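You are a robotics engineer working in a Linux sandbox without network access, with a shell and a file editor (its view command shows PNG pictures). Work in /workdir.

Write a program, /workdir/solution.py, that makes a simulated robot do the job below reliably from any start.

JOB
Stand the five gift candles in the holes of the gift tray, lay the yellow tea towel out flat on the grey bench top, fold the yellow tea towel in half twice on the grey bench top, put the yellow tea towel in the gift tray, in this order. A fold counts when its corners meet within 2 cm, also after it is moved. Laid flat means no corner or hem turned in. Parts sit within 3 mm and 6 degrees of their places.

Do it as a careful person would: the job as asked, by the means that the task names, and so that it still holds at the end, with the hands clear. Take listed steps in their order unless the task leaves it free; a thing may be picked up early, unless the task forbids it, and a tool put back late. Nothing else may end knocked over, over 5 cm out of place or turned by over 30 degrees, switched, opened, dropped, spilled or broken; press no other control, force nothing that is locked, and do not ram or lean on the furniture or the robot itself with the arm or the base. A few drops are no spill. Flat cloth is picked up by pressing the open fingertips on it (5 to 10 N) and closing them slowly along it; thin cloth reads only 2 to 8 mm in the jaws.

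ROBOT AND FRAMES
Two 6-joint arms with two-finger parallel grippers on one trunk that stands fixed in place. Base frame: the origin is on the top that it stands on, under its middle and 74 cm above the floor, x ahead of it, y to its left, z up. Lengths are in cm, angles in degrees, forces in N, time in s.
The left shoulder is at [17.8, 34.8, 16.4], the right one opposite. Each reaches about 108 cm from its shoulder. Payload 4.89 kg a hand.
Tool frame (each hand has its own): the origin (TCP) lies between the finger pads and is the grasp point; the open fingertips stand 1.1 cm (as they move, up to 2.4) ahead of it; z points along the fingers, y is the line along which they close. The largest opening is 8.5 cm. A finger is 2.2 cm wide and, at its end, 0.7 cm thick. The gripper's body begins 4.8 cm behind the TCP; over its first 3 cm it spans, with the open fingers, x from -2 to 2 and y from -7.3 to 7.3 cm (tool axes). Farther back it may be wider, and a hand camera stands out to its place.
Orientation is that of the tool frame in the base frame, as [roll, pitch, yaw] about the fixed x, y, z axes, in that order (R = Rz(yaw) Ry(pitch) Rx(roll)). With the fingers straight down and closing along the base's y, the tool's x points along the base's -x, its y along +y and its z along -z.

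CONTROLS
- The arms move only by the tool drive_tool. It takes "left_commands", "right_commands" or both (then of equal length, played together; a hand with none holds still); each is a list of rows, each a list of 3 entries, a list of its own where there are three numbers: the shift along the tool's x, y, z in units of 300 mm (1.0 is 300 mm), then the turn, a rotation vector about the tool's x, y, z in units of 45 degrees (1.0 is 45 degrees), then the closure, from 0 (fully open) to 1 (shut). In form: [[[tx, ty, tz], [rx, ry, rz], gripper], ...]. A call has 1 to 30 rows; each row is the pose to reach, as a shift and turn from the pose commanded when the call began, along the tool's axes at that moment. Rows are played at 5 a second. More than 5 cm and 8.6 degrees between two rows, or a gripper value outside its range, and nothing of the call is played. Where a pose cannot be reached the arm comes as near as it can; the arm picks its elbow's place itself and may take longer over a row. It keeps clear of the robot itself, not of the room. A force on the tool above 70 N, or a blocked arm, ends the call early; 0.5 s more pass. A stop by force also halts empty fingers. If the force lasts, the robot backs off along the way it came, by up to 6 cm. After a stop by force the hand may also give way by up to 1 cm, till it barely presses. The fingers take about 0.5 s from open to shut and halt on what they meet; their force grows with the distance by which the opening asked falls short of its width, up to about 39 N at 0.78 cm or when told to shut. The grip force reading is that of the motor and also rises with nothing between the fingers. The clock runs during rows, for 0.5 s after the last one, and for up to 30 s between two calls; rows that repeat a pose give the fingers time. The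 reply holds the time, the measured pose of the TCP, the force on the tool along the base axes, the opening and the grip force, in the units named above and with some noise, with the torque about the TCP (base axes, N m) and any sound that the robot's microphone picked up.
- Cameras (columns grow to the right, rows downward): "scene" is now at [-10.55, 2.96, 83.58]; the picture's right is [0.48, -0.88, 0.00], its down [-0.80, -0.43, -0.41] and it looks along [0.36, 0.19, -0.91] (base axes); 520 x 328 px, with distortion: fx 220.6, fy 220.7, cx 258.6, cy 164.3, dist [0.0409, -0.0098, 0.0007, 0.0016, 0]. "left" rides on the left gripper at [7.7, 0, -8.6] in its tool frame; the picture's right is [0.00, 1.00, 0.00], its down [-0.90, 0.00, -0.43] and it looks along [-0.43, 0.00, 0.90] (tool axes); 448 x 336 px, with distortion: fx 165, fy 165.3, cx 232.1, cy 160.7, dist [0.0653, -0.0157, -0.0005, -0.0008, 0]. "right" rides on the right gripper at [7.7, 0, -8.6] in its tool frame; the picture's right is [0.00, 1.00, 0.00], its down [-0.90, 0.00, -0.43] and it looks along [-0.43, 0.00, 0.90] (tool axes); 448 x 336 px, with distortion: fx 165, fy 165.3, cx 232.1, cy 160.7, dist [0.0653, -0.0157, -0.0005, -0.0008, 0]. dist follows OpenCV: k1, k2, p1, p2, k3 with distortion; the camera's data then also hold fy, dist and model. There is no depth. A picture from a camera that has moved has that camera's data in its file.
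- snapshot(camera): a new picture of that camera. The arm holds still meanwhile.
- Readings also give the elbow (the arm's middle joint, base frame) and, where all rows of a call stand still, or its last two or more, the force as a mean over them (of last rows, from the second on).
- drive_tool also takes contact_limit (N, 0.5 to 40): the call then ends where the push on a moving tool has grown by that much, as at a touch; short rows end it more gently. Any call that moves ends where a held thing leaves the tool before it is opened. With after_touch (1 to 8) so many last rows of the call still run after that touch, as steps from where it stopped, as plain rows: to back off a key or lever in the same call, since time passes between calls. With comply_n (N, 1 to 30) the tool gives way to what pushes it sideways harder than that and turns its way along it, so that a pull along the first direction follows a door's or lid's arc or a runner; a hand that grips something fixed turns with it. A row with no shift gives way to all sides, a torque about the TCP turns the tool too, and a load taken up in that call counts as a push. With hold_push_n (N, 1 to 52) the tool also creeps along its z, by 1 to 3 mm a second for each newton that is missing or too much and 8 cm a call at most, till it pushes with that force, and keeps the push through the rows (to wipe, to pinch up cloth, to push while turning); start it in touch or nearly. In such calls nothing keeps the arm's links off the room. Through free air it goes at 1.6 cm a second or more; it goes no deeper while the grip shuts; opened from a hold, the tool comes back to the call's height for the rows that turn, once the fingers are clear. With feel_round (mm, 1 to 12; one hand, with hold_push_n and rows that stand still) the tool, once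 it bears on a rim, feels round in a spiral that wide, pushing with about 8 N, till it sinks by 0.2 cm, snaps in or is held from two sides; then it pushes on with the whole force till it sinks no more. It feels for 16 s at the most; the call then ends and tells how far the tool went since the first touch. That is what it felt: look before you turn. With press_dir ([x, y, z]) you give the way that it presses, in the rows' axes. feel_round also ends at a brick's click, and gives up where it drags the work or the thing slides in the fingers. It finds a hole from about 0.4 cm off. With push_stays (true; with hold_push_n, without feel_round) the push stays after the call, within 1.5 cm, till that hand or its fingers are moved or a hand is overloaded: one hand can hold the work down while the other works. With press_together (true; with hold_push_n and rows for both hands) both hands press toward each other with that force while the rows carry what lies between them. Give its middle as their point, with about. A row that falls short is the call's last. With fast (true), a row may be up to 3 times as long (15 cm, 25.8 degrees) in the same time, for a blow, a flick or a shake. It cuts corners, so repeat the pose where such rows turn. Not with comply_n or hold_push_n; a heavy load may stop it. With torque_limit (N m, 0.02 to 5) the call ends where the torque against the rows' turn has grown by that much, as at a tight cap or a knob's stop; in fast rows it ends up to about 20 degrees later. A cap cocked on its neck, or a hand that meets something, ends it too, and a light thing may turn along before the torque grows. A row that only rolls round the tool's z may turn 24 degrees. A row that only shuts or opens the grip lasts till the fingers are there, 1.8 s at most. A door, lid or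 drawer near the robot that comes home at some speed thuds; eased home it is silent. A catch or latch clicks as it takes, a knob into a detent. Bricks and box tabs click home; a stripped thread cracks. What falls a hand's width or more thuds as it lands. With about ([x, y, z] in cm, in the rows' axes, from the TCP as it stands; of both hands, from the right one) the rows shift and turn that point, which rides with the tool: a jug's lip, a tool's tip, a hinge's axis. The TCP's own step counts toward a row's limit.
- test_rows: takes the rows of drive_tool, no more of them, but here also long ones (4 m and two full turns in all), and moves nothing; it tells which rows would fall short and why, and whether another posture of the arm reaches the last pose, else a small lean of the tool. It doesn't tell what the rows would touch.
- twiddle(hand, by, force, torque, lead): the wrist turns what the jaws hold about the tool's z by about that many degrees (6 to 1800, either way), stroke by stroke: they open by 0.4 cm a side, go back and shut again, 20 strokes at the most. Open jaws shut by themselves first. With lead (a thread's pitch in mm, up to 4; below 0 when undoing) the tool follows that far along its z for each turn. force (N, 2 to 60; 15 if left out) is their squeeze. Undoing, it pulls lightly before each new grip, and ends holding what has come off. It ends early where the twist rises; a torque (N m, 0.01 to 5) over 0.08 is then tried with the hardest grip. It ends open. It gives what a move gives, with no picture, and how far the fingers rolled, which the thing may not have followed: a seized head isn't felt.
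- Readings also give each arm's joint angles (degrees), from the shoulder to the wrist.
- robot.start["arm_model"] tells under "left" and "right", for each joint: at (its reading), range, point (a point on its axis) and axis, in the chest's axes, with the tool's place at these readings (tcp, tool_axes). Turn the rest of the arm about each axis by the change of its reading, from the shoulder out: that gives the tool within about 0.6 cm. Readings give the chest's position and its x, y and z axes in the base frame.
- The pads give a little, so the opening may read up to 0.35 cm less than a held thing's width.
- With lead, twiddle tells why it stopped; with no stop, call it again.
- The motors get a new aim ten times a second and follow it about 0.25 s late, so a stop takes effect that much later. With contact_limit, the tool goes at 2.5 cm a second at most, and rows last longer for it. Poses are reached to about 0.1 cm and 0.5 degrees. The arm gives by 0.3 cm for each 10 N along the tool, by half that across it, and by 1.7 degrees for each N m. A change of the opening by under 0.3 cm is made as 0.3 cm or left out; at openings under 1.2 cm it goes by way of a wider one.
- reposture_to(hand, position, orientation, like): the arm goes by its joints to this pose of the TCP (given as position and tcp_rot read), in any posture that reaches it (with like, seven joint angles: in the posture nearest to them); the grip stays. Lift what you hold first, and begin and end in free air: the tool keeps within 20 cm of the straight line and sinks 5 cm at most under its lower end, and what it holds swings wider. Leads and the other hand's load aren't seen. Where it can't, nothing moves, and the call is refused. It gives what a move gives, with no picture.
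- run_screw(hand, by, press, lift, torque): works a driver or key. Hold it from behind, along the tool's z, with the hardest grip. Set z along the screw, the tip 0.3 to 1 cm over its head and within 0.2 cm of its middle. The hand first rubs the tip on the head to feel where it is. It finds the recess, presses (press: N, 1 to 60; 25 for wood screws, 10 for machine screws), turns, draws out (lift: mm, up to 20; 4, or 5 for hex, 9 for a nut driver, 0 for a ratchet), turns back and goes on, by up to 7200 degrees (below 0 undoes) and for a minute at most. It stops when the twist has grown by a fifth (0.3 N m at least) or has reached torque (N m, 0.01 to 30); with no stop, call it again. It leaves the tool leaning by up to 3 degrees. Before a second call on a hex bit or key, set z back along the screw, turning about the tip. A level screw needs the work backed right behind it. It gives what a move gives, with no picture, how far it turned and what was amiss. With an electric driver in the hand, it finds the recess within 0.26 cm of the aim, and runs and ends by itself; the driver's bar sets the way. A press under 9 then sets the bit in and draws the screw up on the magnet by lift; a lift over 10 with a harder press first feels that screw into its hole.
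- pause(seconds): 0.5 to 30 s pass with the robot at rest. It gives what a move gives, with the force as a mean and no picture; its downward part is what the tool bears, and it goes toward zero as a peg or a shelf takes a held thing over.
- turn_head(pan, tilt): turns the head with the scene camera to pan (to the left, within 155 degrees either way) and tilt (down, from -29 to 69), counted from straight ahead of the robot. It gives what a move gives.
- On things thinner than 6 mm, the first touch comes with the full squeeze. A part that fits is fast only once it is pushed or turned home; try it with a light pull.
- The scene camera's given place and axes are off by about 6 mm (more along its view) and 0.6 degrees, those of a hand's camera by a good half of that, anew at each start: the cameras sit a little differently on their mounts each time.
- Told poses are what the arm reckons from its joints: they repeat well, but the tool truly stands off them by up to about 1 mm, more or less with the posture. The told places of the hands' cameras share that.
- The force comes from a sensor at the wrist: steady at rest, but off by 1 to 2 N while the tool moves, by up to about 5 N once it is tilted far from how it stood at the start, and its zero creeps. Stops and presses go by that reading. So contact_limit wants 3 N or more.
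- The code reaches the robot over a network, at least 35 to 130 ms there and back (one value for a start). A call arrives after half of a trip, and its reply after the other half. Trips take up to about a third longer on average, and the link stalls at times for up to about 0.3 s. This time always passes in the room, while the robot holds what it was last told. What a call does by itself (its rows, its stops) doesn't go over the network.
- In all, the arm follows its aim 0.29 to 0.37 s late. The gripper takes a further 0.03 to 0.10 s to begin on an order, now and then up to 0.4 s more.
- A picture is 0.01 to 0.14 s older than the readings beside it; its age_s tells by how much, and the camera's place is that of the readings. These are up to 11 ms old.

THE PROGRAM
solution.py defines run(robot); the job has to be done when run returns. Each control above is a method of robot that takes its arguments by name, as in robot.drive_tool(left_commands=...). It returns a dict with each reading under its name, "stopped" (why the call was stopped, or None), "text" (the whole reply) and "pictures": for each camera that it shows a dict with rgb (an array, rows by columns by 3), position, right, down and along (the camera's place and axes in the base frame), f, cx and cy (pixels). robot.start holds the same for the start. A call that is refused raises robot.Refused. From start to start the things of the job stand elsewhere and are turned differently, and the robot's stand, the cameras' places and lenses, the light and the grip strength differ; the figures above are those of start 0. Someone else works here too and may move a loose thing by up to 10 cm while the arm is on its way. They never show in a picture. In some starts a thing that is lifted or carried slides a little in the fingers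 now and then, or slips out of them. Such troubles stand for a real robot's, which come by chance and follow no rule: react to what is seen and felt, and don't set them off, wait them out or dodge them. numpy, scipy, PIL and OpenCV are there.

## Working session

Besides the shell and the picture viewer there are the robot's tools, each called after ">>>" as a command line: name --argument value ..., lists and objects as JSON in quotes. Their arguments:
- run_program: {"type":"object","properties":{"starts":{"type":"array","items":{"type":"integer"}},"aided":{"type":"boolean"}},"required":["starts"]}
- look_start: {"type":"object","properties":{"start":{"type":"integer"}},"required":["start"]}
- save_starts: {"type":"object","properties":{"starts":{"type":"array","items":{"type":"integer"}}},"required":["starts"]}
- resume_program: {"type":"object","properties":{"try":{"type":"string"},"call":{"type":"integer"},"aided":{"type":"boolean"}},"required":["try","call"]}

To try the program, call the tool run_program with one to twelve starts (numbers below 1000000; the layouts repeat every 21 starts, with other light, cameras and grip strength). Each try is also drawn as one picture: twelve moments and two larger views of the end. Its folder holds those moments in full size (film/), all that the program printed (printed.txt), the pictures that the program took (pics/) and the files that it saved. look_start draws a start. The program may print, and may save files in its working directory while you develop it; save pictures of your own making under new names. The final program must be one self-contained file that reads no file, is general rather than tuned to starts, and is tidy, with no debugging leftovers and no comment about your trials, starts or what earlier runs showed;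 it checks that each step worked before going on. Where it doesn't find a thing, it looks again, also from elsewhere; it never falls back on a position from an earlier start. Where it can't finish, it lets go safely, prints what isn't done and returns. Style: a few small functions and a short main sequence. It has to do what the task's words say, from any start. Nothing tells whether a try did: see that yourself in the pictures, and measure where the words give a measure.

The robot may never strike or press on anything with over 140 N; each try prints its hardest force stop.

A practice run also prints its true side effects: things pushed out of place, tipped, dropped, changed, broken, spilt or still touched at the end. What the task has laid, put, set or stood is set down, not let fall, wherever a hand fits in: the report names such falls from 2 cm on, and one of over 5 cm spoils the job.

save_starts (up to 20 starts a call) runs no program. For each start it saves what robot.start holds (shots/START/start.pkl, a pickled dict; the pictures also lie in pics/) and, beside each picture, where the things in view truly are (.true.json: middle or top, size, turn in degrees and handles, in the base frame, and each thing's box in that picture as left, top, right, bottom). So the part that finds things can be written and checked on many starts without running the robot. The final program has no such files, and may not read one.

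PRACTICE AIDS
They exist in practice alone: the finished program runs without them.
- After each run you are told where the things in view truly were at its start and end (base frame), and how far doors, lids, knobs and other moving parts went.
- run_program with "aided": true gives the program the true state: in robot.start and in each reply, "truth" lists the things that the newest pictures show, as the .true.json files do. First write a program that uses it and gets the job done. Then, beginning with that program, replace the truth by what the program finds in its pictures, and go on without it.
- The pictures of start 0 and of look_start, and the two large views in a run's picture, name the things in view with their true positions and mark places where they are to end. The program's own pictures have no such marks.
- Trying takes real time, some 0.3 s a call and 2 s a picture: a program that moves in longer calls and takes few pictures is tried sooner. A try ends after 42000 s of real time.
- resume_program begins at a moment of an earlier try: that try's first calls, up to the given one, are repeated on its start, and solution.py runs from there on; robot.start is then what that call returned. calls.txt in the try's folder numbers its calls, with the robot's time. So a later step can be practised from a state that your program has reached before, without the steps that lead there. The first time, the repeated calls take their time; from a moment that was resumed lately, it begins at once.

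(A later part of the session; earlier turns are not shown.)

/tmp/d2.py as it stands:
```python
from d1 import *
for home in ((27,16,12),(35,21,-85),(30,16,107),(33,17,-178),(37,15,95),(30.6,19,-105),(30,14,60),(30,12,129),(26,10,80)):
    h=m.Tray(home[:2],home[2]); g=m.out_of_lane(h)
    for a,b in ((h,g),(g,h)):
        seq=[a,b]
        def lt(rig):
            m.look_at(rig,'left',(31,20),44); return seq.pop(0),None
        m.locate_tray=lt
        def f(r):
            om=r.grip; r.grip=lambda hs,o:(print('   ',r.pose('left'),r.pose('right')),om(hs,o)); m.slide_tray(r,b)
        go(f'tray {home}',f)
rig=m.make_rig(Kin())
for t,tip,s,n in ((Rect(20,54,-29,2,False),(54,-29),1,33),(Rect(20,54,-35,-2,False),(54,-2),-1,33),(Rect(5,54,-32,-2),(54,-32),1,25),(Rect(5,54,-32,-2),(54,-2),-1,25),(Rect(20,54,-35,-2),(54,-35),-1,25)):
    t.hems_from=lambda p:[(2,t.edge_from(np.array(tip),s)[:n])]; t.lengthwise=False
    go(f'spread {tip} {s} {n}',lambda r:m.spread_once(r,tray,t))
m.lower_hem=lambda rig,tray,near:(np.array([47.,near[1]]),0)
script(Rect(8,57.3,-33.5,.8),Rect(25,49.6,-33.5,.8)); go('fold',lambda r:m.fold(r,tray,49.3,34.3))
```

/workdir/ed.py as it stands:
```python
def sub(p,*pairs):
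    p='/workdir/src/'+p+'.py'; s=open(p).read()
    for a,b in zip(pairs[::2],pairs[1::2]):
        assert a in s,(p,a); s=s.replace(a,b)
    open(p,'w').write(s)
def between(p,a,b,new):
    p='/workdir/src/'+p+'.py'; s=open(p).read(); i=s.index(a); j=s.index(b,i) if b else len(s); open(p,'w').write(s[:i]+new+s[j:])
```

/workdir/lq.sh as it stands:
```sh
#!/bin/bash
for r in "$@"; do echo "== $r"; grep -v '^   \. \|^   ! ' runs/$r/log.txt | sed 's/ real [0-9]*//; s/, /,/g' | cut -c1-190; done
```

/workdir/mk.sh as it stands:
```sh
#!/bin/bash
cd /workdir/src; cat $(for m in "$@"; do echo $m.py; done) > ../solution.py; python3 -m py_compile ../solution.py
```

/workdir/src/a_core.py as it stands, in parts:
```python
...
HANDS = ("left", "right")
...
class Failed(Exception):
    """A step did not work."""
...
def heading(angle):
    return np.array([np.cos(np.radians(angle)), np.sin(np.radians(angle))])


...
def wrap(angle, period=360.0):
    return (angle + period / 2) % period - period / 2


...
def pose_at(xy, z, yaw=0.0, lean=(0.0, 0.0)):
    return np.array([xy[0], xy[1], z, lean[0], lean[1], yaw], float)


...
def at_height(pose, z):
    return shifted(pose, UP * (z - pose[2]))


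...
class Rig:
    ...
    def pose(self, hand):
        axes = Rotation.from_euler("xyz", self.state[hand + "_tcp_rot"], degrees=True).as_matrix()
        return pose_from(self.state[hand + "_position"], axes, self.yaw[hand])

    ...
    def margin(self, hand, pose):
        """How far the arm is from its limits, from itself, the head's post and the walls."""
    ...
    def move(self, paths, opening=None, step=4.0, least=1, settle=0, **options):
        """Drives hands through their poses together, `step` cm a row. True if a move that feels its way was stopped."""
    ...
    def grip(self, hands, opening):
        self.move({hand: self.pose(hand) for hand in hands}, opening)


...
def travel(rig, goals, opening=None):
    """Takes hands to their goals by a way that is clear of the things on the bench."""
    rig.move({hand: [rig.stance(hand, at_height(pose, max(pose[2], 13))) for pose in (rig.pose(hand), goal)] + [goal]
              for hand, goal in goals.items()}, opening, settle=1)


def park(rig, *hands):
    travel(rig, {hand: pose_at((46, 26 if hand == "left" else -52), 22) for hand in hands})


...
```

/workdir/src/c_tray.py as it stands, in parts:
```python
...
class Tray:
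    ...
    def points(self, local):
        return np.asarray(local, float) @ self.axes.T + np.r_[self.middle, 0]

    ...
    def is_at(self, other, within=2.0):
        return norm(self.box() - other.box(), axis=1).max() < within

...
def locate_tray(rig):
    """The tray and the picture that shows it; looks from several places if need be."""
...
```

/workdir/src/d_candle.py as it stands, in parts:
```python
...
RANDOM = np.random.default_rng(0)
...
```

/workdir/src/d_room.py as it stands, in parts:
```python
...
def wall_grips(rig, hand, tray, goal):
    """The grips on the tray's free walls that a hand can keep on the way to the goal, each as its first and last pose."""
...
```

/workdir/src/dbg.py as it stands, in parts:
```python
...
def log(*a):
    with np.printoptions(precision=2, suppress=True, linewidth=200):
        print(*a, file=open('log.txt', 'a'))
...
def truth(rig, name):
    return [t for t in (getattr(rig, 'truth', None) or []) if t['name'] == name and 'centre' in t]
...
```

```bash
cd /workdir; python3 - <<'E'
from ed import *
between('d_room','WALL_GRIPS','def out_of_lane','''def wall_grips(rig, hand, tray, goal):
    """The grips on the tray's free walls that a hand can keep on the way to the goal, each as its first and last pose."""
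    spots = [(-14.7, y, 90) for y in (-11, 0, 11)] + [(x, y, 0) for x in (-10, 2) for y in (-15.7, 15.7)]
    for x, y, across in spots:
        yaws = wrap(tray.yaw + across, 180) + np.array([0, wrap(goal.yaw - tray.yaw)])
        for lean in (0, 20, -20):
            way = [pose_at(place.points([x, y, 0]), 4.1, yaw, lean * heading(yaw)) for place, yaw in zip((tray, goal), yaws)]
            if min(rig.margin(hand, at_height(pose, z)) for pose in way for z in (4, 10)) > 0.5:
                yield way
                break


def slide_tray(rig, goal):
    """Takes the tray by two walls and slides it to the goal; gives where it then stands."""
    for within in (1, 1.5, 2, 3):
        park(rig, "right")
        tray = locate_tray(rig)[0]
        log("tray", rig.robot.n, tray.middle, round(tray.yaw, 1), [(t["centre"], t["yaw"]) for t in truth(rig, "gift tray")])  # dbg
        if tray.is_at(goal, within):
            return tray
        pairs = list(itertools.product(*(wall_grips(rig, hand, tray, goal) for hand in HANDS)))
        if not pairs:
            break
        ways = max(pairs, key=lambda ways: min(map(rig.apart, *ways)) + RANDOM.uniform(0, 4))
        starts, ends = (dict(zip(HANDS, poses)) for poses in zip(*ways))
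        travel(rig, {hand: at_height(pose, 7) for hand, pose in starts.items()}, 2.6)
        if not rig.move(starts, step=0.5, contact_limit=6):
            rig.move(starts, 0, least=3)
            rig.move(ends, step=0.5, contact_limit=20)
            rig.grip(HANDS, 2.6)
        rig.move({hand: at_height(rig.pose(hand), 9) for hand in HANDS})
    raise Failed("the tray does not slide to its place")


''')
E
cd /tmp; python3 d2.py 2>&1 | sed 's/np.float64//g' | uniq | grep -v "^tray" | cut -c1-130
```

```text
    [36.  36.7  4.1 20.   0.  -0. ] [36.   5.3  4.1 -0.   0.  -0. ]
    [25.7 31.8  4.1 19.6  4.2 12. ] [20.5 -1.4  4.1 -0.   0.  12. ]
    [37.  34.7  4.1 -0.   0.   0. ] [ 52.7  18.    4.1  -0.   -0.  -90. ]
    [33.7 35.6  4.1 -0.   0.   5. ] [ 50.8  20.4   4.1  -0.   -0.  -85. ]
    [ 49.7  22.    4.1  -0.   -0.  -90. ] [23.   5.3  4.1 -0.   0.   0. ]
    [ 44.4  22.5   4.1  -0.   -0.  -73. ] [23.8 -1.3  4.1 -0.   0.  17. ]
    [34.  36.7  4.1 20.  -0.   0. ] [46.   5.3  4.1 -0.  -0.   0. ]
    [42.4 33.   4.1 -0.   0.   2. ] [43.5  1.7  4.1 -0.   0.   2. ]
    [ 52.7  22.    4.1  -0.    0.  -90. ] [37.   5.3  4.1 -0.   0.   0. ]
    [ 52.5  18.4   4.1  -0.   -0.  -85. ] [27.3 -0.6  4.1 -0.   0.   5. ]
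    [34.  34.7  4.1 -0.  -0.   0. ] [49.7 18.   4.1  0.  -0.  90. ]
    [ 34.4  33.2   4.1  -0.   -0.  -15. ] [  45.2   13.     4.1   -0.     0.  -105. ]
    [49.7 22.   4.1 -0.   0.  90. ] [34.   5.3  4.1 -0.  -0.   0. ]
    [  44.6    7.9    4.1   -0.     0.  -120. ] [ 13.1   6.8   4.1  17.3 -10.  -30. ]
    [ 49.7  22.    4.1  -0.    0.  -90. ] [23.   5.3  4.1 -0.  -0.  -0. ]
    [ 40.9  23.4   4.1  -0.   -0.  -51. ] [30.7 -6.3  4.1 -0.   0.  39. ]
    [49.7 22.   4.1  0.  -0.  90. ] [23.   5.3  4.1 20.   0.   0. ]
    [  41.8    9.2    4.1   -0.     0.  -100. ] [ 23.4  -4.5   4.1   0.    0.  -10. ]
spread (54, -29) 1 33
spread (54, -2) -1 33
spread (54, -32) 1 25
spread (54, -2) -1 25
spread (54, -35) -1 25
fold
```

```bash
cd /workdir; ./mk.sh a_core dbg b_vision c_tray d_candle d_handle d_room e_towel f_main x6
```

```text
(no output)
```

>>> run_program --starts '[31,43,44,50,46,48,7,13]' --aided true

```text
start 31: the program ran to its end; ended at 1342 s after 573 calls; force stops 0; side effects: none; picture: runs/037_start31/film.png
truly, at the start (base frame, cm): gift tray middle [26.8, 16.3, 1.5], turned 12.0 degrees; gift candle middle [48.6, 44.0, 3.5], turned 86.0 degrees; gift candle middle [41.8, 52.4, 1.9], turned -7.0 degrees; gift candle middle [37.2, 38.1, 3.0], turned -165.0 degrees; gift candle middle [17.5, 56.4, 1.9], turned -115.0 degrees; yellow tea towel middle [40.4, -10.0, 2.1], its own corners [[28.6, -13.4, 0.1], [36.1, -7.0, 0.1], [37.3, -2.3, 0.1], [55.2, -20.2, 0.1]], 25% lying open; grey bench top top [15.7, -10.4, 0.0], turned -90.0 degrees; gift tray top [23.9, 15.7, 0.5], turned 12.0 degrees; candle board middle [35.0, 44.9, 0.5], turned 86.0 degrees
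truly, at the end (base frame, cm): gift tray middle [34.1, 21.0, 1.5], turned 0.0 degrees; gift candle middle [48.6, 44.0, 3.5], turned 86.0 degrees; gift candle middle [41.8, 52.4, 1.9], turned -7.0 degrees; gift candle middle [41.2, 39.3, 1.9], turned -98.0 degrees; gift candle middle [30.1, 42.2, 3.5], turned -142.0 degrees; gift candle middle [17.5, 56.4, 1.9], turned -115.0 degrees; yellow tea towel middle [39.6, -15.0, -0.5], its own corners [[24.0, -29.3, 0.4], [17.0, -3.4, 1.6], [54.8, -4.1, -8.5], [56.3, -32.0, -5.9]], 68% lying open; grey bench top top [15.7, -10.4, 0.0], turned -90.0 degrees; gift tray top [31.2, 21.0, 0.5], turned 0.0 degrees; matchbox middle [33.8, -46.8, 0.8], turned 93.0 degrees; birthday candle pack middle [41.4, -46.8, 0.9], turned 93.0 degrees; green mailer right inner wall middle [39.5, -58.6, 0.2], turned to 0.0 degrees (shut 90.0, open 0.0); green mailer right wall top middle [39.5, -62.1, 0.2], turned to 0.0 degrees (shut 90.0, open 0.0); green mailer right back ear middle [30.5, -66.7, 0.2], turned to 0.0 degrees (shut 90.0, open 0.0); green mailer right lid wing middle [21.3, -67.7, 0.2], turned to 0.0 degrees (shut 90.0, open 0.0)
truly, parts that move: green mailer right inner wall turns from 90 (shut) to 0 (open) degrees: 0 at the start, 0 to 0 on the way, 0 at the end; green mailer right wall top turns from 90 (shut) to 0 (open) degrees: 0 at the start, 0 to 0 on the way, 0 at the end; green mailer right front ear turns from 90 (shut) to 0 (open) degrees: -0 at the start, -0 to -0 on the way, -0 at the end; green mailer right outer wall turns from 90 (shut) to 0 (open) degrees: -0 at the start, -0 to -0 on the way, -0 at the end; green mailer right back ear turns from 90 (shut) to 0 (open) degrees: 0 at the start, 0 to 0 on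 the way, 0 at the end; green mailer right lid wing turns from 90 (shut) to 0 (open) degrees: 0 at the start, 0 to 0 on the way, 0 at the end

start 43: the program ran to its end; ended at 594 s after 255 calls; force stops 0; side effects: none; picture: runs/037_start43/film.png
truly, at the start (base frame, cm): gift tray middle [35.3, 21.2, 1.5], turned -86.0 degrees; gift candle middle [49.9, 48.5, 3.5], turned 97.0 degrees; gift candle middle [43.1, 47.7, 3.5], turned 97.0 degrees; gift candle middle [36.4, 46.8, 3.5], turned 97.0 degrees; gift candle middle [29.6, 46.0, 3.5], turned 97.0 degrees; gift candle middle [23.9, 46.5, 3.5], turned 119.0 degrees; yellow tea towel middle [39.0, -8.9, 2.1], its own corners [[28.8, -15.9, 0.1], [33.8, -7.3, 0.1], [34.6, -0.3, 0.9], [53.5, -11.9, 0.1]], 24% lying open; grey bench top top [15.7, -10.3, 0.0], turned -90.0 degrees; gift tray top [35.1, 24.1, 0.5], turned -86.0 degrees; green t-shirt middle [15.6, 69.3, 3.6], its own corners (two of the hem, then the upper outer ends) [[23.6, 69.0, 0.3], [16.1, 67.1, 0.2], [13.8, 79.3, 0.1], [21.6, 62.2, 0.3]], the middle of its top edge [6.3, 74.7, 0.2], 18% lying open; candle board middle [36.4, 46.8, 0.5], turned 97.0 degrees
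truly, at the end (base frame, cm): gift tray middle [35.4, 21.1, 1.5], turned -86.0 degrees; gift candle middle [49.9, 48.5, 3.5], turned 97.0 degrees; gift candle middle [43.1, 47.7, 3.5], turned 97.0 degrees; gift candle middle [36.4, 46.8, 3.5], turned 97.0 degrees; gift candle middle [29.6, 46.0, 3.5], turned 97.0 degrees; gift candle middle [23.9, 46.5, 3.5], turned 119.0 degrees; yellow tea towel middle [35.5, 26.1, 1.1], its own corners [[24.4, 16.2, 0.6], [39.7, 36.1, 3.5], [23.1, 16.0, 0.9], [22.7, 15.4, 0.6]], 29% lying open; grey bench top top [15.7, -10.3, 0.0], turned -90.0 degrees; gift tray top [35.2, 24.0, 0.5], turned -86.0 degrees; tealight pack middle [49.2, -46.8, 1.0], turned 93.0 degrees; birthday candle pack middle [41.4, -46.8, 0.9], turned 93.0 degrees; green mailer right inner wall middle [39.5, -58.6, 0.2], turned to 0.0 degrees (shut 90.0, open 0.0); green mailer right wall top middle [39.5, -62.1, 0.2], turned to 0.0 degrees (shut 90.0, open 0.0); matchbox middle [33.8, -46.8, 0.8], turned 93.0 degrees; green mailer right front ear middle [48.6, -66.7, 0.2], turned to -0.0 degrees (shut 90.0, open 0.0); green mailer right outer wall middle [39.5, -65.7, 0.2], turned to -0.0 degrees (shut 90.0, open 0.0)
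truly, parts that move: green mailer right inner wall turns from 90 (shut) to 0 (open) degrees: 0 at the start, 0 to 0 on the way, 0 at the end; green mailer right wall top turns from 90 (shut) to 0 (open) degrees: 0 at the start, 0 to 0 on the way, 0 at the end; green mailer right front ear turns from 90 (shut) to 0 (open) degrees: -0 at the start, -0 to -0 on the way, -0 at the end; green mailer right outer wall turns from 90 (shut) to 0 (open) degrees: -0 at the start, -0 to -0 on the way, -0 at the end; green mailer right back ear turns from 90 (shut) to 0 (open) degrees: 0 at the start, 0 to 0 on the way, 0 at the end

start 44: the program ran to its end; ended at 578 s after 247 calls; force stops 0; side effects: none; picture: runs/037_start44/film.png
truly, at the start (base frame, cm): gift tray middle [30.7, 19.1, 1.5], turned -105.0 degrees; gift candle middle [50.9, 45.2, 3.5], turned 90.0 degrees; gift candle middle [44.1, 45.1, 3.5], turned 90.0 degrees; gift candle middle [37.3, 45.1, 3.5], turned 90.0 degrees; gift candle middle [30.1, 53.2, 1.9], turned -1.0 degrees; gift candle middle [23.7, 45.0, 3.5], turned 90.0 degrees; yellow tea towel middle [41.7, -6.7, 2.3], its own corners [[31.6, -13.7, 0.1], [36.7, -5.9, 0.1], [41.2, -0.9, 3.3], [57.3, -9.4, -0.8]], 22% lying open; grey bench top top [15.7, -10.4, 0.0], turned -90.0 degrees; gift tray top [31.5, 21.9, 0.5], turned -105.0 degrees; green t-shirt middle [15.7, 69.3, 3.6], its own corners (two of the hem, then the upper outer ends) [[23.6, 69.0, 0.3], [16.1, 67.1, 0.2], [13.8, 79.3, 0.1], [21.6, 62.2, 0.3]], the middle of its top edge [6.3, 74.6, 0.2], 18% lying open; candle board middle [37.3, 45.1, 0.5], turned 90.0 degrees
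truly, at the end (base frame, cm): gift tray middle [30.6, 19.1, 1.5], turned -105.0 degrees; gift candle middle [50.9, 45.2, 3.5], turned 90.0 degrees; gift candle middle [44.1, 45.1, 3.5], turned 90.0 degrees; gift candle middle [37.3, 45.1, 3.5], turned 90.0 degrees; gift candle middle [30.1, 53.2, 1.9], turned -1.0 degrees; gift candle middle [23.7, 45.0, 3.5], turned 90.0 degrees; yellow tea towel middle [31.8, 24.8, 1.1], its own corners [[18.6, 18.9, 0.6], [19.4, 20.7, 1.1], [18.1, 20.5, 1.0], [17.7, 19.0, 1.0]], 25% lying open; grey bench top top [15.7, -10.4, 0.0], turned -90.0 degrees; gift tray top [31.3, 21.9, 0.5], turned -105.0 degrees; tealight pack middle [49.2, -46.8, 1.0], turned 93.0 degrees; birthday candle pack middle [41.4, -46.8, 0.9], turned 93.0 degrees; green mailer right inner wall middle [39.5, -58.6, 0.2], turned to 0.0 degrees (shut 90.0, open 0.0); green mailer right wall top middle [39.5, -62.1, 0.2], turned to 0.0 degrees (shut 90.0, open 0.0); matchbox middle [33.8, -46.8, 0.8], turned 93.0 degrees; green mailer right front ear middle [48.6, -66.7, 0.2], turned to -0.0 degrees (shut 90.0, open 0.0); green mailer right outer wall middle [39.5, -65.7, 0.2], turned to -0.0 degrees (shut 90.0, open 0.0)
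truly, parts that move: green mailer right inner wall turns from 90 (shut) to 0 (open) degrees: 0 at the start, 0 to 0 on the way, 0 at the end; green mailer right wall top turns from 90 (shut) to 0 (open) degrees: 0 at the start, 0 to 0 on the way, 0 at the end; green mailer right front ear turns from 90 (shut) to 0 (open) degrees: -0 at the start, -0 to -0 on the way, -0 at the end; green mailer right outer wall turns from 90 (shut) to 0 (open) degrees: -0 at the start, -0 to -0 on the way, -0 at the end; green mailer right back ear turns from 90 (shut) to 0 (open) degrees: 0 at the start, 0 to 0 on the way, 0 at the end

start 50: the program ran to its end; ended at 548 s after 234 calls; force stops 0; side effects: none; picture: runs/037_start50/film.png
truly, at the start (base frame, cm): gift tray middle [32.8, 16.5, 1.5], turned 13.0 degrees; gift candle middle [50.1, 51.8, 1.9], turned -178.0 degrees; gift candle middle [43.3, 44.2, 3.5], turned 92.0 degrees; gift candle middle [32.6, 36.3, 1.9], turned -172.0 degrees; gift candle middle [33.3, 46.9, 3.5], turned 30.0 degrees; gift candle middle [18.8, 44.8, 3.0], turned 76.0 degrees; yellow tea towel middle [39.0, -12.2, 1.9], its own corners [[27.7, -14.7, 0.1], [35.7, -9.7, 0.1], [36.9, -3.5, 0.1], [51.8, -25.4, 0.1]], 25% lying open; grey bench top top [15.7, -10.3, 0.0], turned -90.0 degrees; gift tray top [29.9, 15.8, 0.5], turned 13.0 degrees; green t-shirt middle [15.6, 69.3, 3.6], its own corners (two of the hem, then the upper outer ends) [[23.6, 69.0, 0.3], [16.1, 67.1, 0.2], [13.8, 79.3, 0.1], [21.6, 62.2, 0.3]], the middle of its top edge [6.3, 74.7, 0.2], 18% lying open; tealight pack middle [49.2, -46.8, 1.0], turned 93.0 degrees; candle board middle [36.5, 44.0, 0.5], turned 92.0 degrees; birthday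 candle pack middle [41.4, -46.8, 0.9], turned 93.0 degrees; matchbox middle [33.8, -46.8, 0.8], turned 93.0 degrees
truly, at the end (base frame, cm): gift tray middle [32.6, 16.4, 1.5], turned 13.0 degrees; gift candle middle [49.6, 53.9, 1.9], turned -176.0 degrees; gift candle middle [43.6, 47.3, 3.5], turned 94.0 degrees; gift candle middle [40.1, 41.4, 1.9], turned 4.0 degrees; gift candle middle [33.5, 49.5, 3.5], turned 32.0 degrees; gift candle middle [19.0, 45.2, 3.0], turned 85.0 degrees; yellow tea towel middle [28.7, 15.3, 1.0], its own corners [[39.6, 5.6, 0.6], [37.9, 5.8, 1.2], [38.4, 5.0, 1.1], [40.7, 6.1, 1.0]], 27% lying open; grey bench top top [15.7, -10.3, 0.0], turned -90.0 degrees; gift tray top [29.8, 15.7, 0.5], turned 13.0 degrees; tealight pack middle [49.2, -46.8, 1.0], turned 93.0 degrees; birthday candle pack middle [41.4, -46.8, 0.9], turned 93.0 degrees; green mailer right inner wall middle [39.5, -58.6, 0.2], turned to 0.0 degrees (shut 90.0, open 0.0); green mailer right wall top middle [39.5, -62.1, 0.2], turned to 0.0 degrees (shut 90.0, open 0.0); matchbox middle [33.8, -46.8, 0.8], turned 93.0 degrees; green mailer right front ear middle [48.6, -66.7, 0.2], turned to -0.0 degrees (shut 90.0, open 0.0); green mailer right outer wall middle [39.5, -65.7, 0.2], turned to -0.0 degrees (shut 90.0, open 0.0)
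truly, parts that move: green mailer right inner wall turns from 90 (shut) to 0 (open) degrees: 0 at the start, 0 to 0 on the way, 0 at the end; green mailer right front ear turns from 90 (shut) to 0 (open) degrees: -0 at the start, -0 to -0 on the way, -0 at the end; green mailer right outer wall turns from 90 (shut) to 0 (open) degrees: -0 at the start, -0 to -0 on the way, -0 at the end; green mailer right wall top turns from 90 (shut) to 0 (open) degrees: 0 at the start, 0 to 0 on the way, 0 at the end; green mailer right back ear turns from 90 (shut) to 0 (open) degrees: 0 at the start, 0 to 0 on the way, 0 at the end

start 46: the program ran to its end; ended at 529 s after 222 calls; force stops 0; side effects: none; picture: runs/037_start46/film.png
truly, at the start (base frame, cm): gift tray middle [29.8, 16.3, 1.5], turned 108.0 degrees; gift candle middle [51.3, 45.2, 3.5], turned 55.0 degrees; gift candle middle [42.9, 42.2, 3.5], turned -175.0 degrees; gift candle middle [36.4, 41.1, 3.5], turned -144.0 degrees; gift candle middle [29.9, 46.4, 3.5], turned 134.0 degrees; gift candle middle [22.0, 44.2, 3.5], turned 89.0 degrees; yellow tea towel middle [30.9, -11.1, 2.0], its own corners [[19.2, -15.7, 0.1], [25.7, -9.3, 0.1], [27.1, -4.6, 0.1], [49.3, -16.7, 0.1]], 25% lying open; grey bench top top [15.7, -10.4, 0.0], turned -90.0 degrees; gift tray top [30.7, 13.6, 0.5], turned 108.0 degrees; tealight pack middle [49.2, -46.8, 1.0], turned 93.0 degrees; birthday candle pack middle [41.4, -46.8, 0.9], turned 93.0 degrees; green t-shirt middle [15.7, 69.3, 3.6], its own corners (two of the hem, then the upper outer ends) [[23.6, 69.0, 0.3], [16.1, 67.1, 0.2], [13.8, 79.3, 0.1], [21.6, 62.2, 0.3]], the middle of its top edge [6.3, 74.6, 0.2], 18% lying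 open; matchbox middle [33.8, -46.8, 0.8], turned 93.0 degrees; candle board middle [35.6, 43.9, 0.5], turned 89.0 degrees; green mailer right inner wall middle [39.5, -58.6, 0.2], turned to 0.0 degrees (shut 90.0, open 0.0); green mailer right wall top middle [39.5, -62.1, 0.2], turned to 0.0 degrees (shut 90.0, open 0.0)
truly, at the end (base frame, cm): gift tray middle [29.8, 16.4, 1.5], turned 107.0 degrees; gift candle middle [51.3, 45.2, 3.5], turned 55.0 degrees; gift candle middle [42.9, 42.2, 3.5], turned -175.0 degrees; gift candle middle [36.4, 41.1, 3.5], turned -144.0 degrees; gift candle middle [29.9, 46.4, 3.5], turned 134.0 degrees; gift candle middle [22.0, 44.2, 3.5], turned 89.0 degrees; yellow tea towel middle [30.8, 13.1, 1.0], its own corners [[23.0, 1.5, 0.6], [22.0, 3.4, 1.3], [21.2, 2.3, 1.0], [21.6, 1.5, 1.4]], 26% lying open; grey bench top top [15.7, -10.4, 0.0], turned -90.0 degrees; gift tray top [30.6, 13.6, 0.5], turned 107.0 degrees; tealight pack middle [49.2, -46.8, 1.0], turned 93.0 degrees; birthday candle pack middle [41.4, -46.8, 0.9], turned 93.0 degrees; green mailer right inner wall middle [39.5, -58.6, 0.2], turned to 0.0 degrees (shut 90.0, open 0.0); green mailer right wall top middle [39.5, -62.1, 0.2], turned to 0.0 degrees (shut 90.0, open 0.0); matchbox middle [33.8, -46.8, 0.8], turned 93.0 degrees; green mailer right front ear middle [48.6, -66.7, 0.2], turned to -0.0 degrees (shut 90.0, open 0.0); green mailer right outer wall middle [39.5, -65.7, 0.2], turned to -0.0 degrees (shut 90.0, open 0.0)
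truly, parts that move: green mailer right inner wall turns from 90 (shut) to 0 (open) degrees: 0 at the start, 0 to 0 on the way, 0 at the end; green mailer right wall top turns from 90 (shut) to 0 (open) degrees: 0 at the start, 0 to 0 on the way, 0 at the end; green mailer right front ear turns from 90 (shut) to 0 (open) degrees: -0 at the start, -0 to -0 on the way, -0 at the end; green mailer right outer wall turns from 90 (shut) to 0 (open) degrees: -0 at the start, -0 to -0 on the way, -0 at the end; green mailer right back ear turns from 90 (shut) to 0 (open) degrees: 0 at the start, 0 to 0 on the way, 0 at the end

start 48: the program ran to its end; ended at 540 s after 220 calls; force stops 0; side effects: none; picture: runs/037_start48/film.png
truly, at the start (base frame, cm): gift tray middle [37.3, 15.5, 1.5], turned 95.0 degrees; gift candle middle [42.9, 35.3, 1.9], turned 177.0 degrees; gift candle middle [42.4, 51.8, 1.9], turned -179.0 degrees; gift candle middle [51.2, 36.0, 1.9], turned 3.0 degrees; gift candle middle [30.2, 35.4, 1.9], turned -180.0 degrees; yellow tea towel middle [29.6, -11.5, 2.3], its own corners [[20.3, -20.0, 0.1], [23.5, -11.5, 0.1], [22.3, -5.9, 0.1], [47.2, -12.1, 0.1]], 23% lying open; grey bench top top [15.7, -10.4, 0.0], turned -90.0 degrees; gift tray top [37.6, 12.6, 0.5], turned 95.0 degrees; tealight pack middle [49.2, -46.8, 1.0], turned 93.0 degrees; birthday candle pack middle [41.4, -46.8, 0.9], turned 93.0 degrees; candle board middle [36.1, 43.8, 0.5], turned 91.0 degrees; matchbox middle [33.8, -46.8, 0.8], turned 93.0 degrees
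truly, at the end (base frame, cm): gift tray middle [37.3, 15.4, 1.5], turned 95.0 degrees; gift candle middle [42.9, 37.7, 1.9], turned -180.0 degrees; gift candle middle [42.4, 51.8, 1.9], turned -179.0 degrees; gift candle middle [51.4, 37.7, 1.9], turned 0.0 degrees; gift candle middle [30.6, 37.6, 1.9], turned -180.0 degrees; gift candle middle [23.5, 50.9, 1.9], turned -178.0 degrees; yellow tea towel middle [40.1, 13.6, 1.3], its own corners [[42.3, 23.2, 1.1], [48.1, 16.2, 0.6], [25.7, 2.0, 0.6], [26.5, 2.7, 1.1]], 29% lying open; grey bench top top [15.7, -10.4, 0.0], turned -90.0 degrees; gift tray top [37.6, 12.6, 0.5], turned 95.0 degrees; tealight pack middle [49.2, -46.8, 1.0], turned 93.0 degrees; birthday candle pack middle [41.4, -46.8, 0.9], turned 93.0 degrees; green mailer right inner wall middle [39.5, -58.6, 0.2], turned to 0.0 degrees (shut 90.0, open 0.0); green mailer right wall top middle [39.5, -62.1, 0.2], turned to 0.0 degrees (shut 90.0, open 0.0); matchbox middle [33.8, -46.8, 0.8], turned 93.0 degrees; green mailer right front ear middle [48.6, -66.7, 0.2], turned to -0.0 degrees (shut 90.0, open 0.0); green mailer right outer wall middle [39.5, -65.7, 0.2], turned to -0.0 degrees (shut 90.0, open 0.0)
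truly, parts that move: green mailer right inner wall turns from 90 (shut) to 0 (open) degrees: 0 at the start, 0 to 0 on the way, 0 at the end; green mailer right wall top turns from 90 (shut) to 0 (open) degrees: 0 at the start, 0 to 0 on the way, 0 at the end; green mailer right front ear turns from 90 (shut) to 0 (open) degrees: -0 at the start, -0 to -0 on the way, -0 at the end; green mailer right outer wall turns from 90 (shut) to 0 (open) degrees: -0 at the start, -0 to -0 on the way, -0 at the end; green mailer front wall turns from 90 (shut) to 0 (open) degrees: 0 at the start, 0 to 0 on the way, 0 at the end; green mailer right lid wing turns from 90 (shut) to 0 (open) degrees: 0 at the start, 0 to 0 on the way, 0 at the end; green mailer right back ear turns from 90 (shut) to 0 (open) degrees: 0 at the start, 0 to 0 on the way, 0 at the end

start 7: the program ran to its end; ended at 854 s after 349 calls; force stops 0; side effects: none; picture: runs/037_start7/film.png
truly, at the start (base frame, cm): gift tray middle [30.9, 15.0, 1.5], turned 129.0 degrees; gift candle middle [51.8, 48.6, 3.5], turned -171.0 degrees; gift candle middle [43.8, 45.7, 3.5], turned 98.0 degrees; gift candle middle [37.1, 44.7, 3.5], turned 98.0 degrees; gift candle middle [30.4, 43.7, 3.5], turned 98.0 degrees; gift candle middle [19.5, 42.5, 3.0], turned -173.0 degrees; yellow tea towel middle [30.2, -16.4, 2.1], its own corners [[18.7, -20.4, 0.1], [26.0, -14.0, 0.1], [28.5, -10.2, 2.6], [48.0, -25.6, 1.9]], 27% lying open; grey bench top top [15.7, -10.4, 0.0], turned -90.0 degrees; gift tray top [32.8, 12.7, 0.5], turned 129.0 degrees; tealight pack middle [49.2, -46.8, 1.0], turned 93.0 degrees; birthday candle pack middle [41.4, -46.8, 0.9], turned 93.0 degrees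; green t-shirt middle [15.7, 69.3, 3.6], its own corners (two of the hem, then the upper outer ends) [[23.6, 69.0, 0.3], [16.1, 67.1, 0.2], [13.8, 79.3, 0.1], [21.6, 62.2, 0.3]], the middle of its top edge [6.3, 74.6, 0.2], 18% lying open; matchbox middle [33.8, -46.8, 0.8], turned 93.0 degrees; candle board middle [37.1, 44.7, 0.5], turned 98.0 degrees
truly, at the end (base frame, cm): gift tray middle [31.0, 15.0, 1.5], turned 129.0 degrees; gift candle middle [51.8, 48.6, 3.5], turned -171.0 degrees; gift candle middle [43.8, 45.7, 3.5], turned 98.0 degrees; gift candle middle [37.1, 44.7, 3.5], turned 98.0 degrees; gift candle middle [30.4, 43.7, 3.5], turned 98.0 degrees; gift candle middle [19.5, 42.5, 3.0], turned -173.0 degrees; yellow tea towel middle [33.3, 11.1, 0.9], its own corners [[30.4, -3.5, 0.6], [29.7, -1.3, 1.7], [29.2, -2.0, 1.4], [31.9, -2.6, 3.1]], 28% lying open; grey bench top top [15.7, -10.4, 0.0], turned -90.0 degrees; gift tray top [32.8, 12.8, 0.5], turned 129.0 degrees; tealight pack middle [49.2, -46.8, 1.0], turned 93.0 degrees; birthday candle pack middle [41.4, -46.8, 0.9], turned 93.0 degrees; green mailer right inner wall middle [39.5, -58.6, 0.2], turned to 0.0 degrees (shut 90.0, open 0.0); green mailer right wall top middle [39.5, -62.1, 0.2], turned to 0.0 degrees (shut 90.0, open 0.0); matchbox middle [33.8, -46.8, 0.8], turned 93.0 degrees; green mailer right front ear middle [48.6, -66.7, 0.2], turned to -0.0 degrees (shut 90.0, open 0.0); green mailer right outer wall middle [39.5, -65.7, 0.2], turned to -0.0 degrees (shut 90.0, open 0.0)
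truly, parts that move: green mailer right inner wall turns from 90 (shut) to 0 (open) degrees: 0 at the start, 0 to 0 on the way, 0 at the end; green mailer right wall top turns from 90 (shut) to 0 (open) degrees: 0 at the start, 0 to 0 on the way, 0 at the end; green mailer right front ear turns from 90 (shut) to 0 (open) degrees: -0 at the start, -0 to -0 on the way, -0 at the end; green mailer right outer wall turns from 90 (shut) to 0 (open) degrees: -0 at the start, -0 to -0 on the way, -0 at the end; green mailer right back ear turns from 90 (shut) to 0 (open) degrees: 0 at the start, 0 to 0 on the way, 0 at the end

start 13: the program ran to its end; ended at 616 s after 267 calls; force stops 0; side effects: none; picture: runs/037_start13/film.png
truly, at the start (base frame, cm): gift tray middle [33.1, 18.2, 1.5], turned 107.0 degrees; gift candle middle [50.0, 41.5, 3.5], turned -55.0 degrees; gift candle middle [41.6, 52.8, 1.9], turned 1.0 degrees; gift candle middle [35.5, 44.2, 3.5], turned 90.0 degrees; gift candle middle [28.7, 44.2, 3.5], turned 90.0 degrees; gift candle middle [17.3, 51.8, 1.9], turned 27.0 degrees; yellow tea towel middle [35.2, -13.9, 1.9], its own corners [[23.8, -19.1, 0.1], [30.4, -12.2, 0.1], [30.7, -6.3, 0.1], [53.3, -19.6, 0.1]], 26% lying open; grey bench top top [15.7, -10.4, 0.0], turned -90.0 degrees; gift tray top [34.0, 15.4, 0.5], turned 107.0 degrees; green t-shirt middle [15.7, 69.3, 3.6], its own corners (two of the hem, then the upper outer ends) [[23.6, 69.0, 0.3], [16.1, 67.1, 0.2], [13.8, 79.3, 0.1], [21.6, 62.2, 0.3]], the middle of its top edge [6.3, 74.6, 0.2], 18% lying open; candle board middle [35.5, 44.2, 0.5], turned 90.0 degrees; tealight pack middle [49.2, -46.8, 1.0], turned 93.0 degrees; birthday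 candle pack middle [41.4, -46.8, 0.9], turned 93.0 degrees; matchbox middle [33.8, -46.8, 0.8], turned 93.0 degrees
truly, at the end (base frame, cm): gift tray middle [33.0, 18.2, 1.5], turned 107.0 degrees; gift candle middle [50.0, 41.5, 3.5], turned -55.0 degrees; gift candle middle [41.6, 52.8, 1.9], turned 1.0 degrees; gift candle middle [35.5, 44.2, 3.5], turned 90.0 degrees; gift candle middle [28.7, 44.2, 3.5], turned 90.0 degrees; gift candle middle [17.3, 51.8, 1.9], turned 27.0 degrees; yellow tea towel middle [34.1, 15.4, 1.0], its own corners [[26.5, 3.6, 0.6], [25.8, 5.4, 1.2], [24.8, 4.2, 1.4], [25.2, 3.6, 1.7]], 27% lying open; grey bench top top [15.7, -10.4, 0.0], turned -90.0 degrees; gift tray top [33.9, 15.4, 0.5], turned 107.0 degrees; tealight pack middle [49.2, -46.8, 1.0], turned 93.0 degrees; birthday candle pack middle [41.4, -46.8, 0.9], turned 93.0 degrees; green mailer right inner wall middle [39.5, -58.6, 0.2], turned to 0.0 degrees (shut 90.0, open 0.0); green mailer right wall top middle [39.5, -62.1, 0.2], turned to 0.0 degrees (shut 90.0, open 0.0); matchbox middle [33.8, -46.8, 0.8], turned 93.0 degrees; green mailer right front ear middle [48.6, -66.7, 0.2], turned to -0.0 degrees (shut 90.0, open 0.0); green mailer right outer wall middle [39.5, -65.7, 0.2], turned to -0.0 degrees (shut 90.0, open 0.0)
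truly, parts that move: green mailer right inner wall turns from 90 (shut) to 0 (open) degrees: 0 at the start, 0 to 0 on the way, 0 at the end; green mailer right wall top turns from 90 (shut) to 0 (open) degrees: 0 at the start, 0 to 0 on the way, 0 at the end; green mailer right front ear turns from 90 (shut) to 0 (open) degrees: -0 at the start, -0 to -0 on the way, -0 at the end; green mailer right outer wall turns from 90 (shut) to 0 (open) degrees: -0 at the start, -0 to -0 on the way, -0 at the end; green mailer right back ear turns from 90 (shut) to 0 (open) degrees: 0 at the start, 0 to 0 on the way, 0 at the end
```

```bash
cd /workdir; ls; ls runs | tail -20; cat lt.sh; wc -l src/*.py
```

```text
__pycache__
all.sh
dry.py
ds.py
ed.py
inter.py
lc.sh
lg.py
lq.sh
lt.sh
mk.sh
mkr.py
mont.py
off.py
pics
runs
shots
solution.py
src
start0
surv.py
sv.py
t1.py
t_seg.py
tab.py
tv.py
v
zp.py
032_start9
033_start0
034_start0
035_start0
036_start31
036_start43
036_start44
036_start46
036_start47
036_start48
036_start50
036_start58
037_start13
037_start31
037_start43
037_start44
037_start46
037_start48
037_start50
037_start7
#!/bin/bash
./lq.sh "$@" | grep -v "area\|^# pinch\|^# carry\|contrast\|^mount\|^# survey\|^# slip_out" | sed 's/  */ /g; s/\[ /[/g; s/ \]/]/g; s/pinch \(.\)[a-z]* \[[^]]*\] ->/p\1/; s/; the commanded.*//; s/hand out of reach,approached as far as the arm can//; s/misfit \(\[[^]]*\]\).*/m\1/' | awk '/^(==|spread|STAGE|FAIL)/{printf "\n"} {printf "%s ", $0} END{print ""}'
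   231 src/a_core.py
    67 src/b_vision.py
   124 src/c_tray.py
    18 src/cam.py
   136 src/d_candle.py
   185 src/d_handle.py
    42 src/d_room.py
    70 src/dbg.py
    14 src/e1.py
    24 src/e2.py
    23 src/e3.py
    45 src/e4.py
    27 src/e5.py
   472 src/e_towel.py
    23 src/f_main.py
    28 src/kin.py
    24 src/kin0.py
    59 src/lib0.py
   193 src/old_towel.py
   248 src/old_towel2.py
   307 src/old_towel3.py
   383 src/old_towel4.py
    10 src/tray_stub.py
    19 src/x1.py
    12 src/x10.py
    17 src/x11.py
    25 src/x2.py
    14 src/x3.py
    22 src/x4.py
    25 src/x5.py
    15 src/x6.py
     7 src/x7.py
    23 src/x8.py
     7 src/x9.py
  2939 total
```

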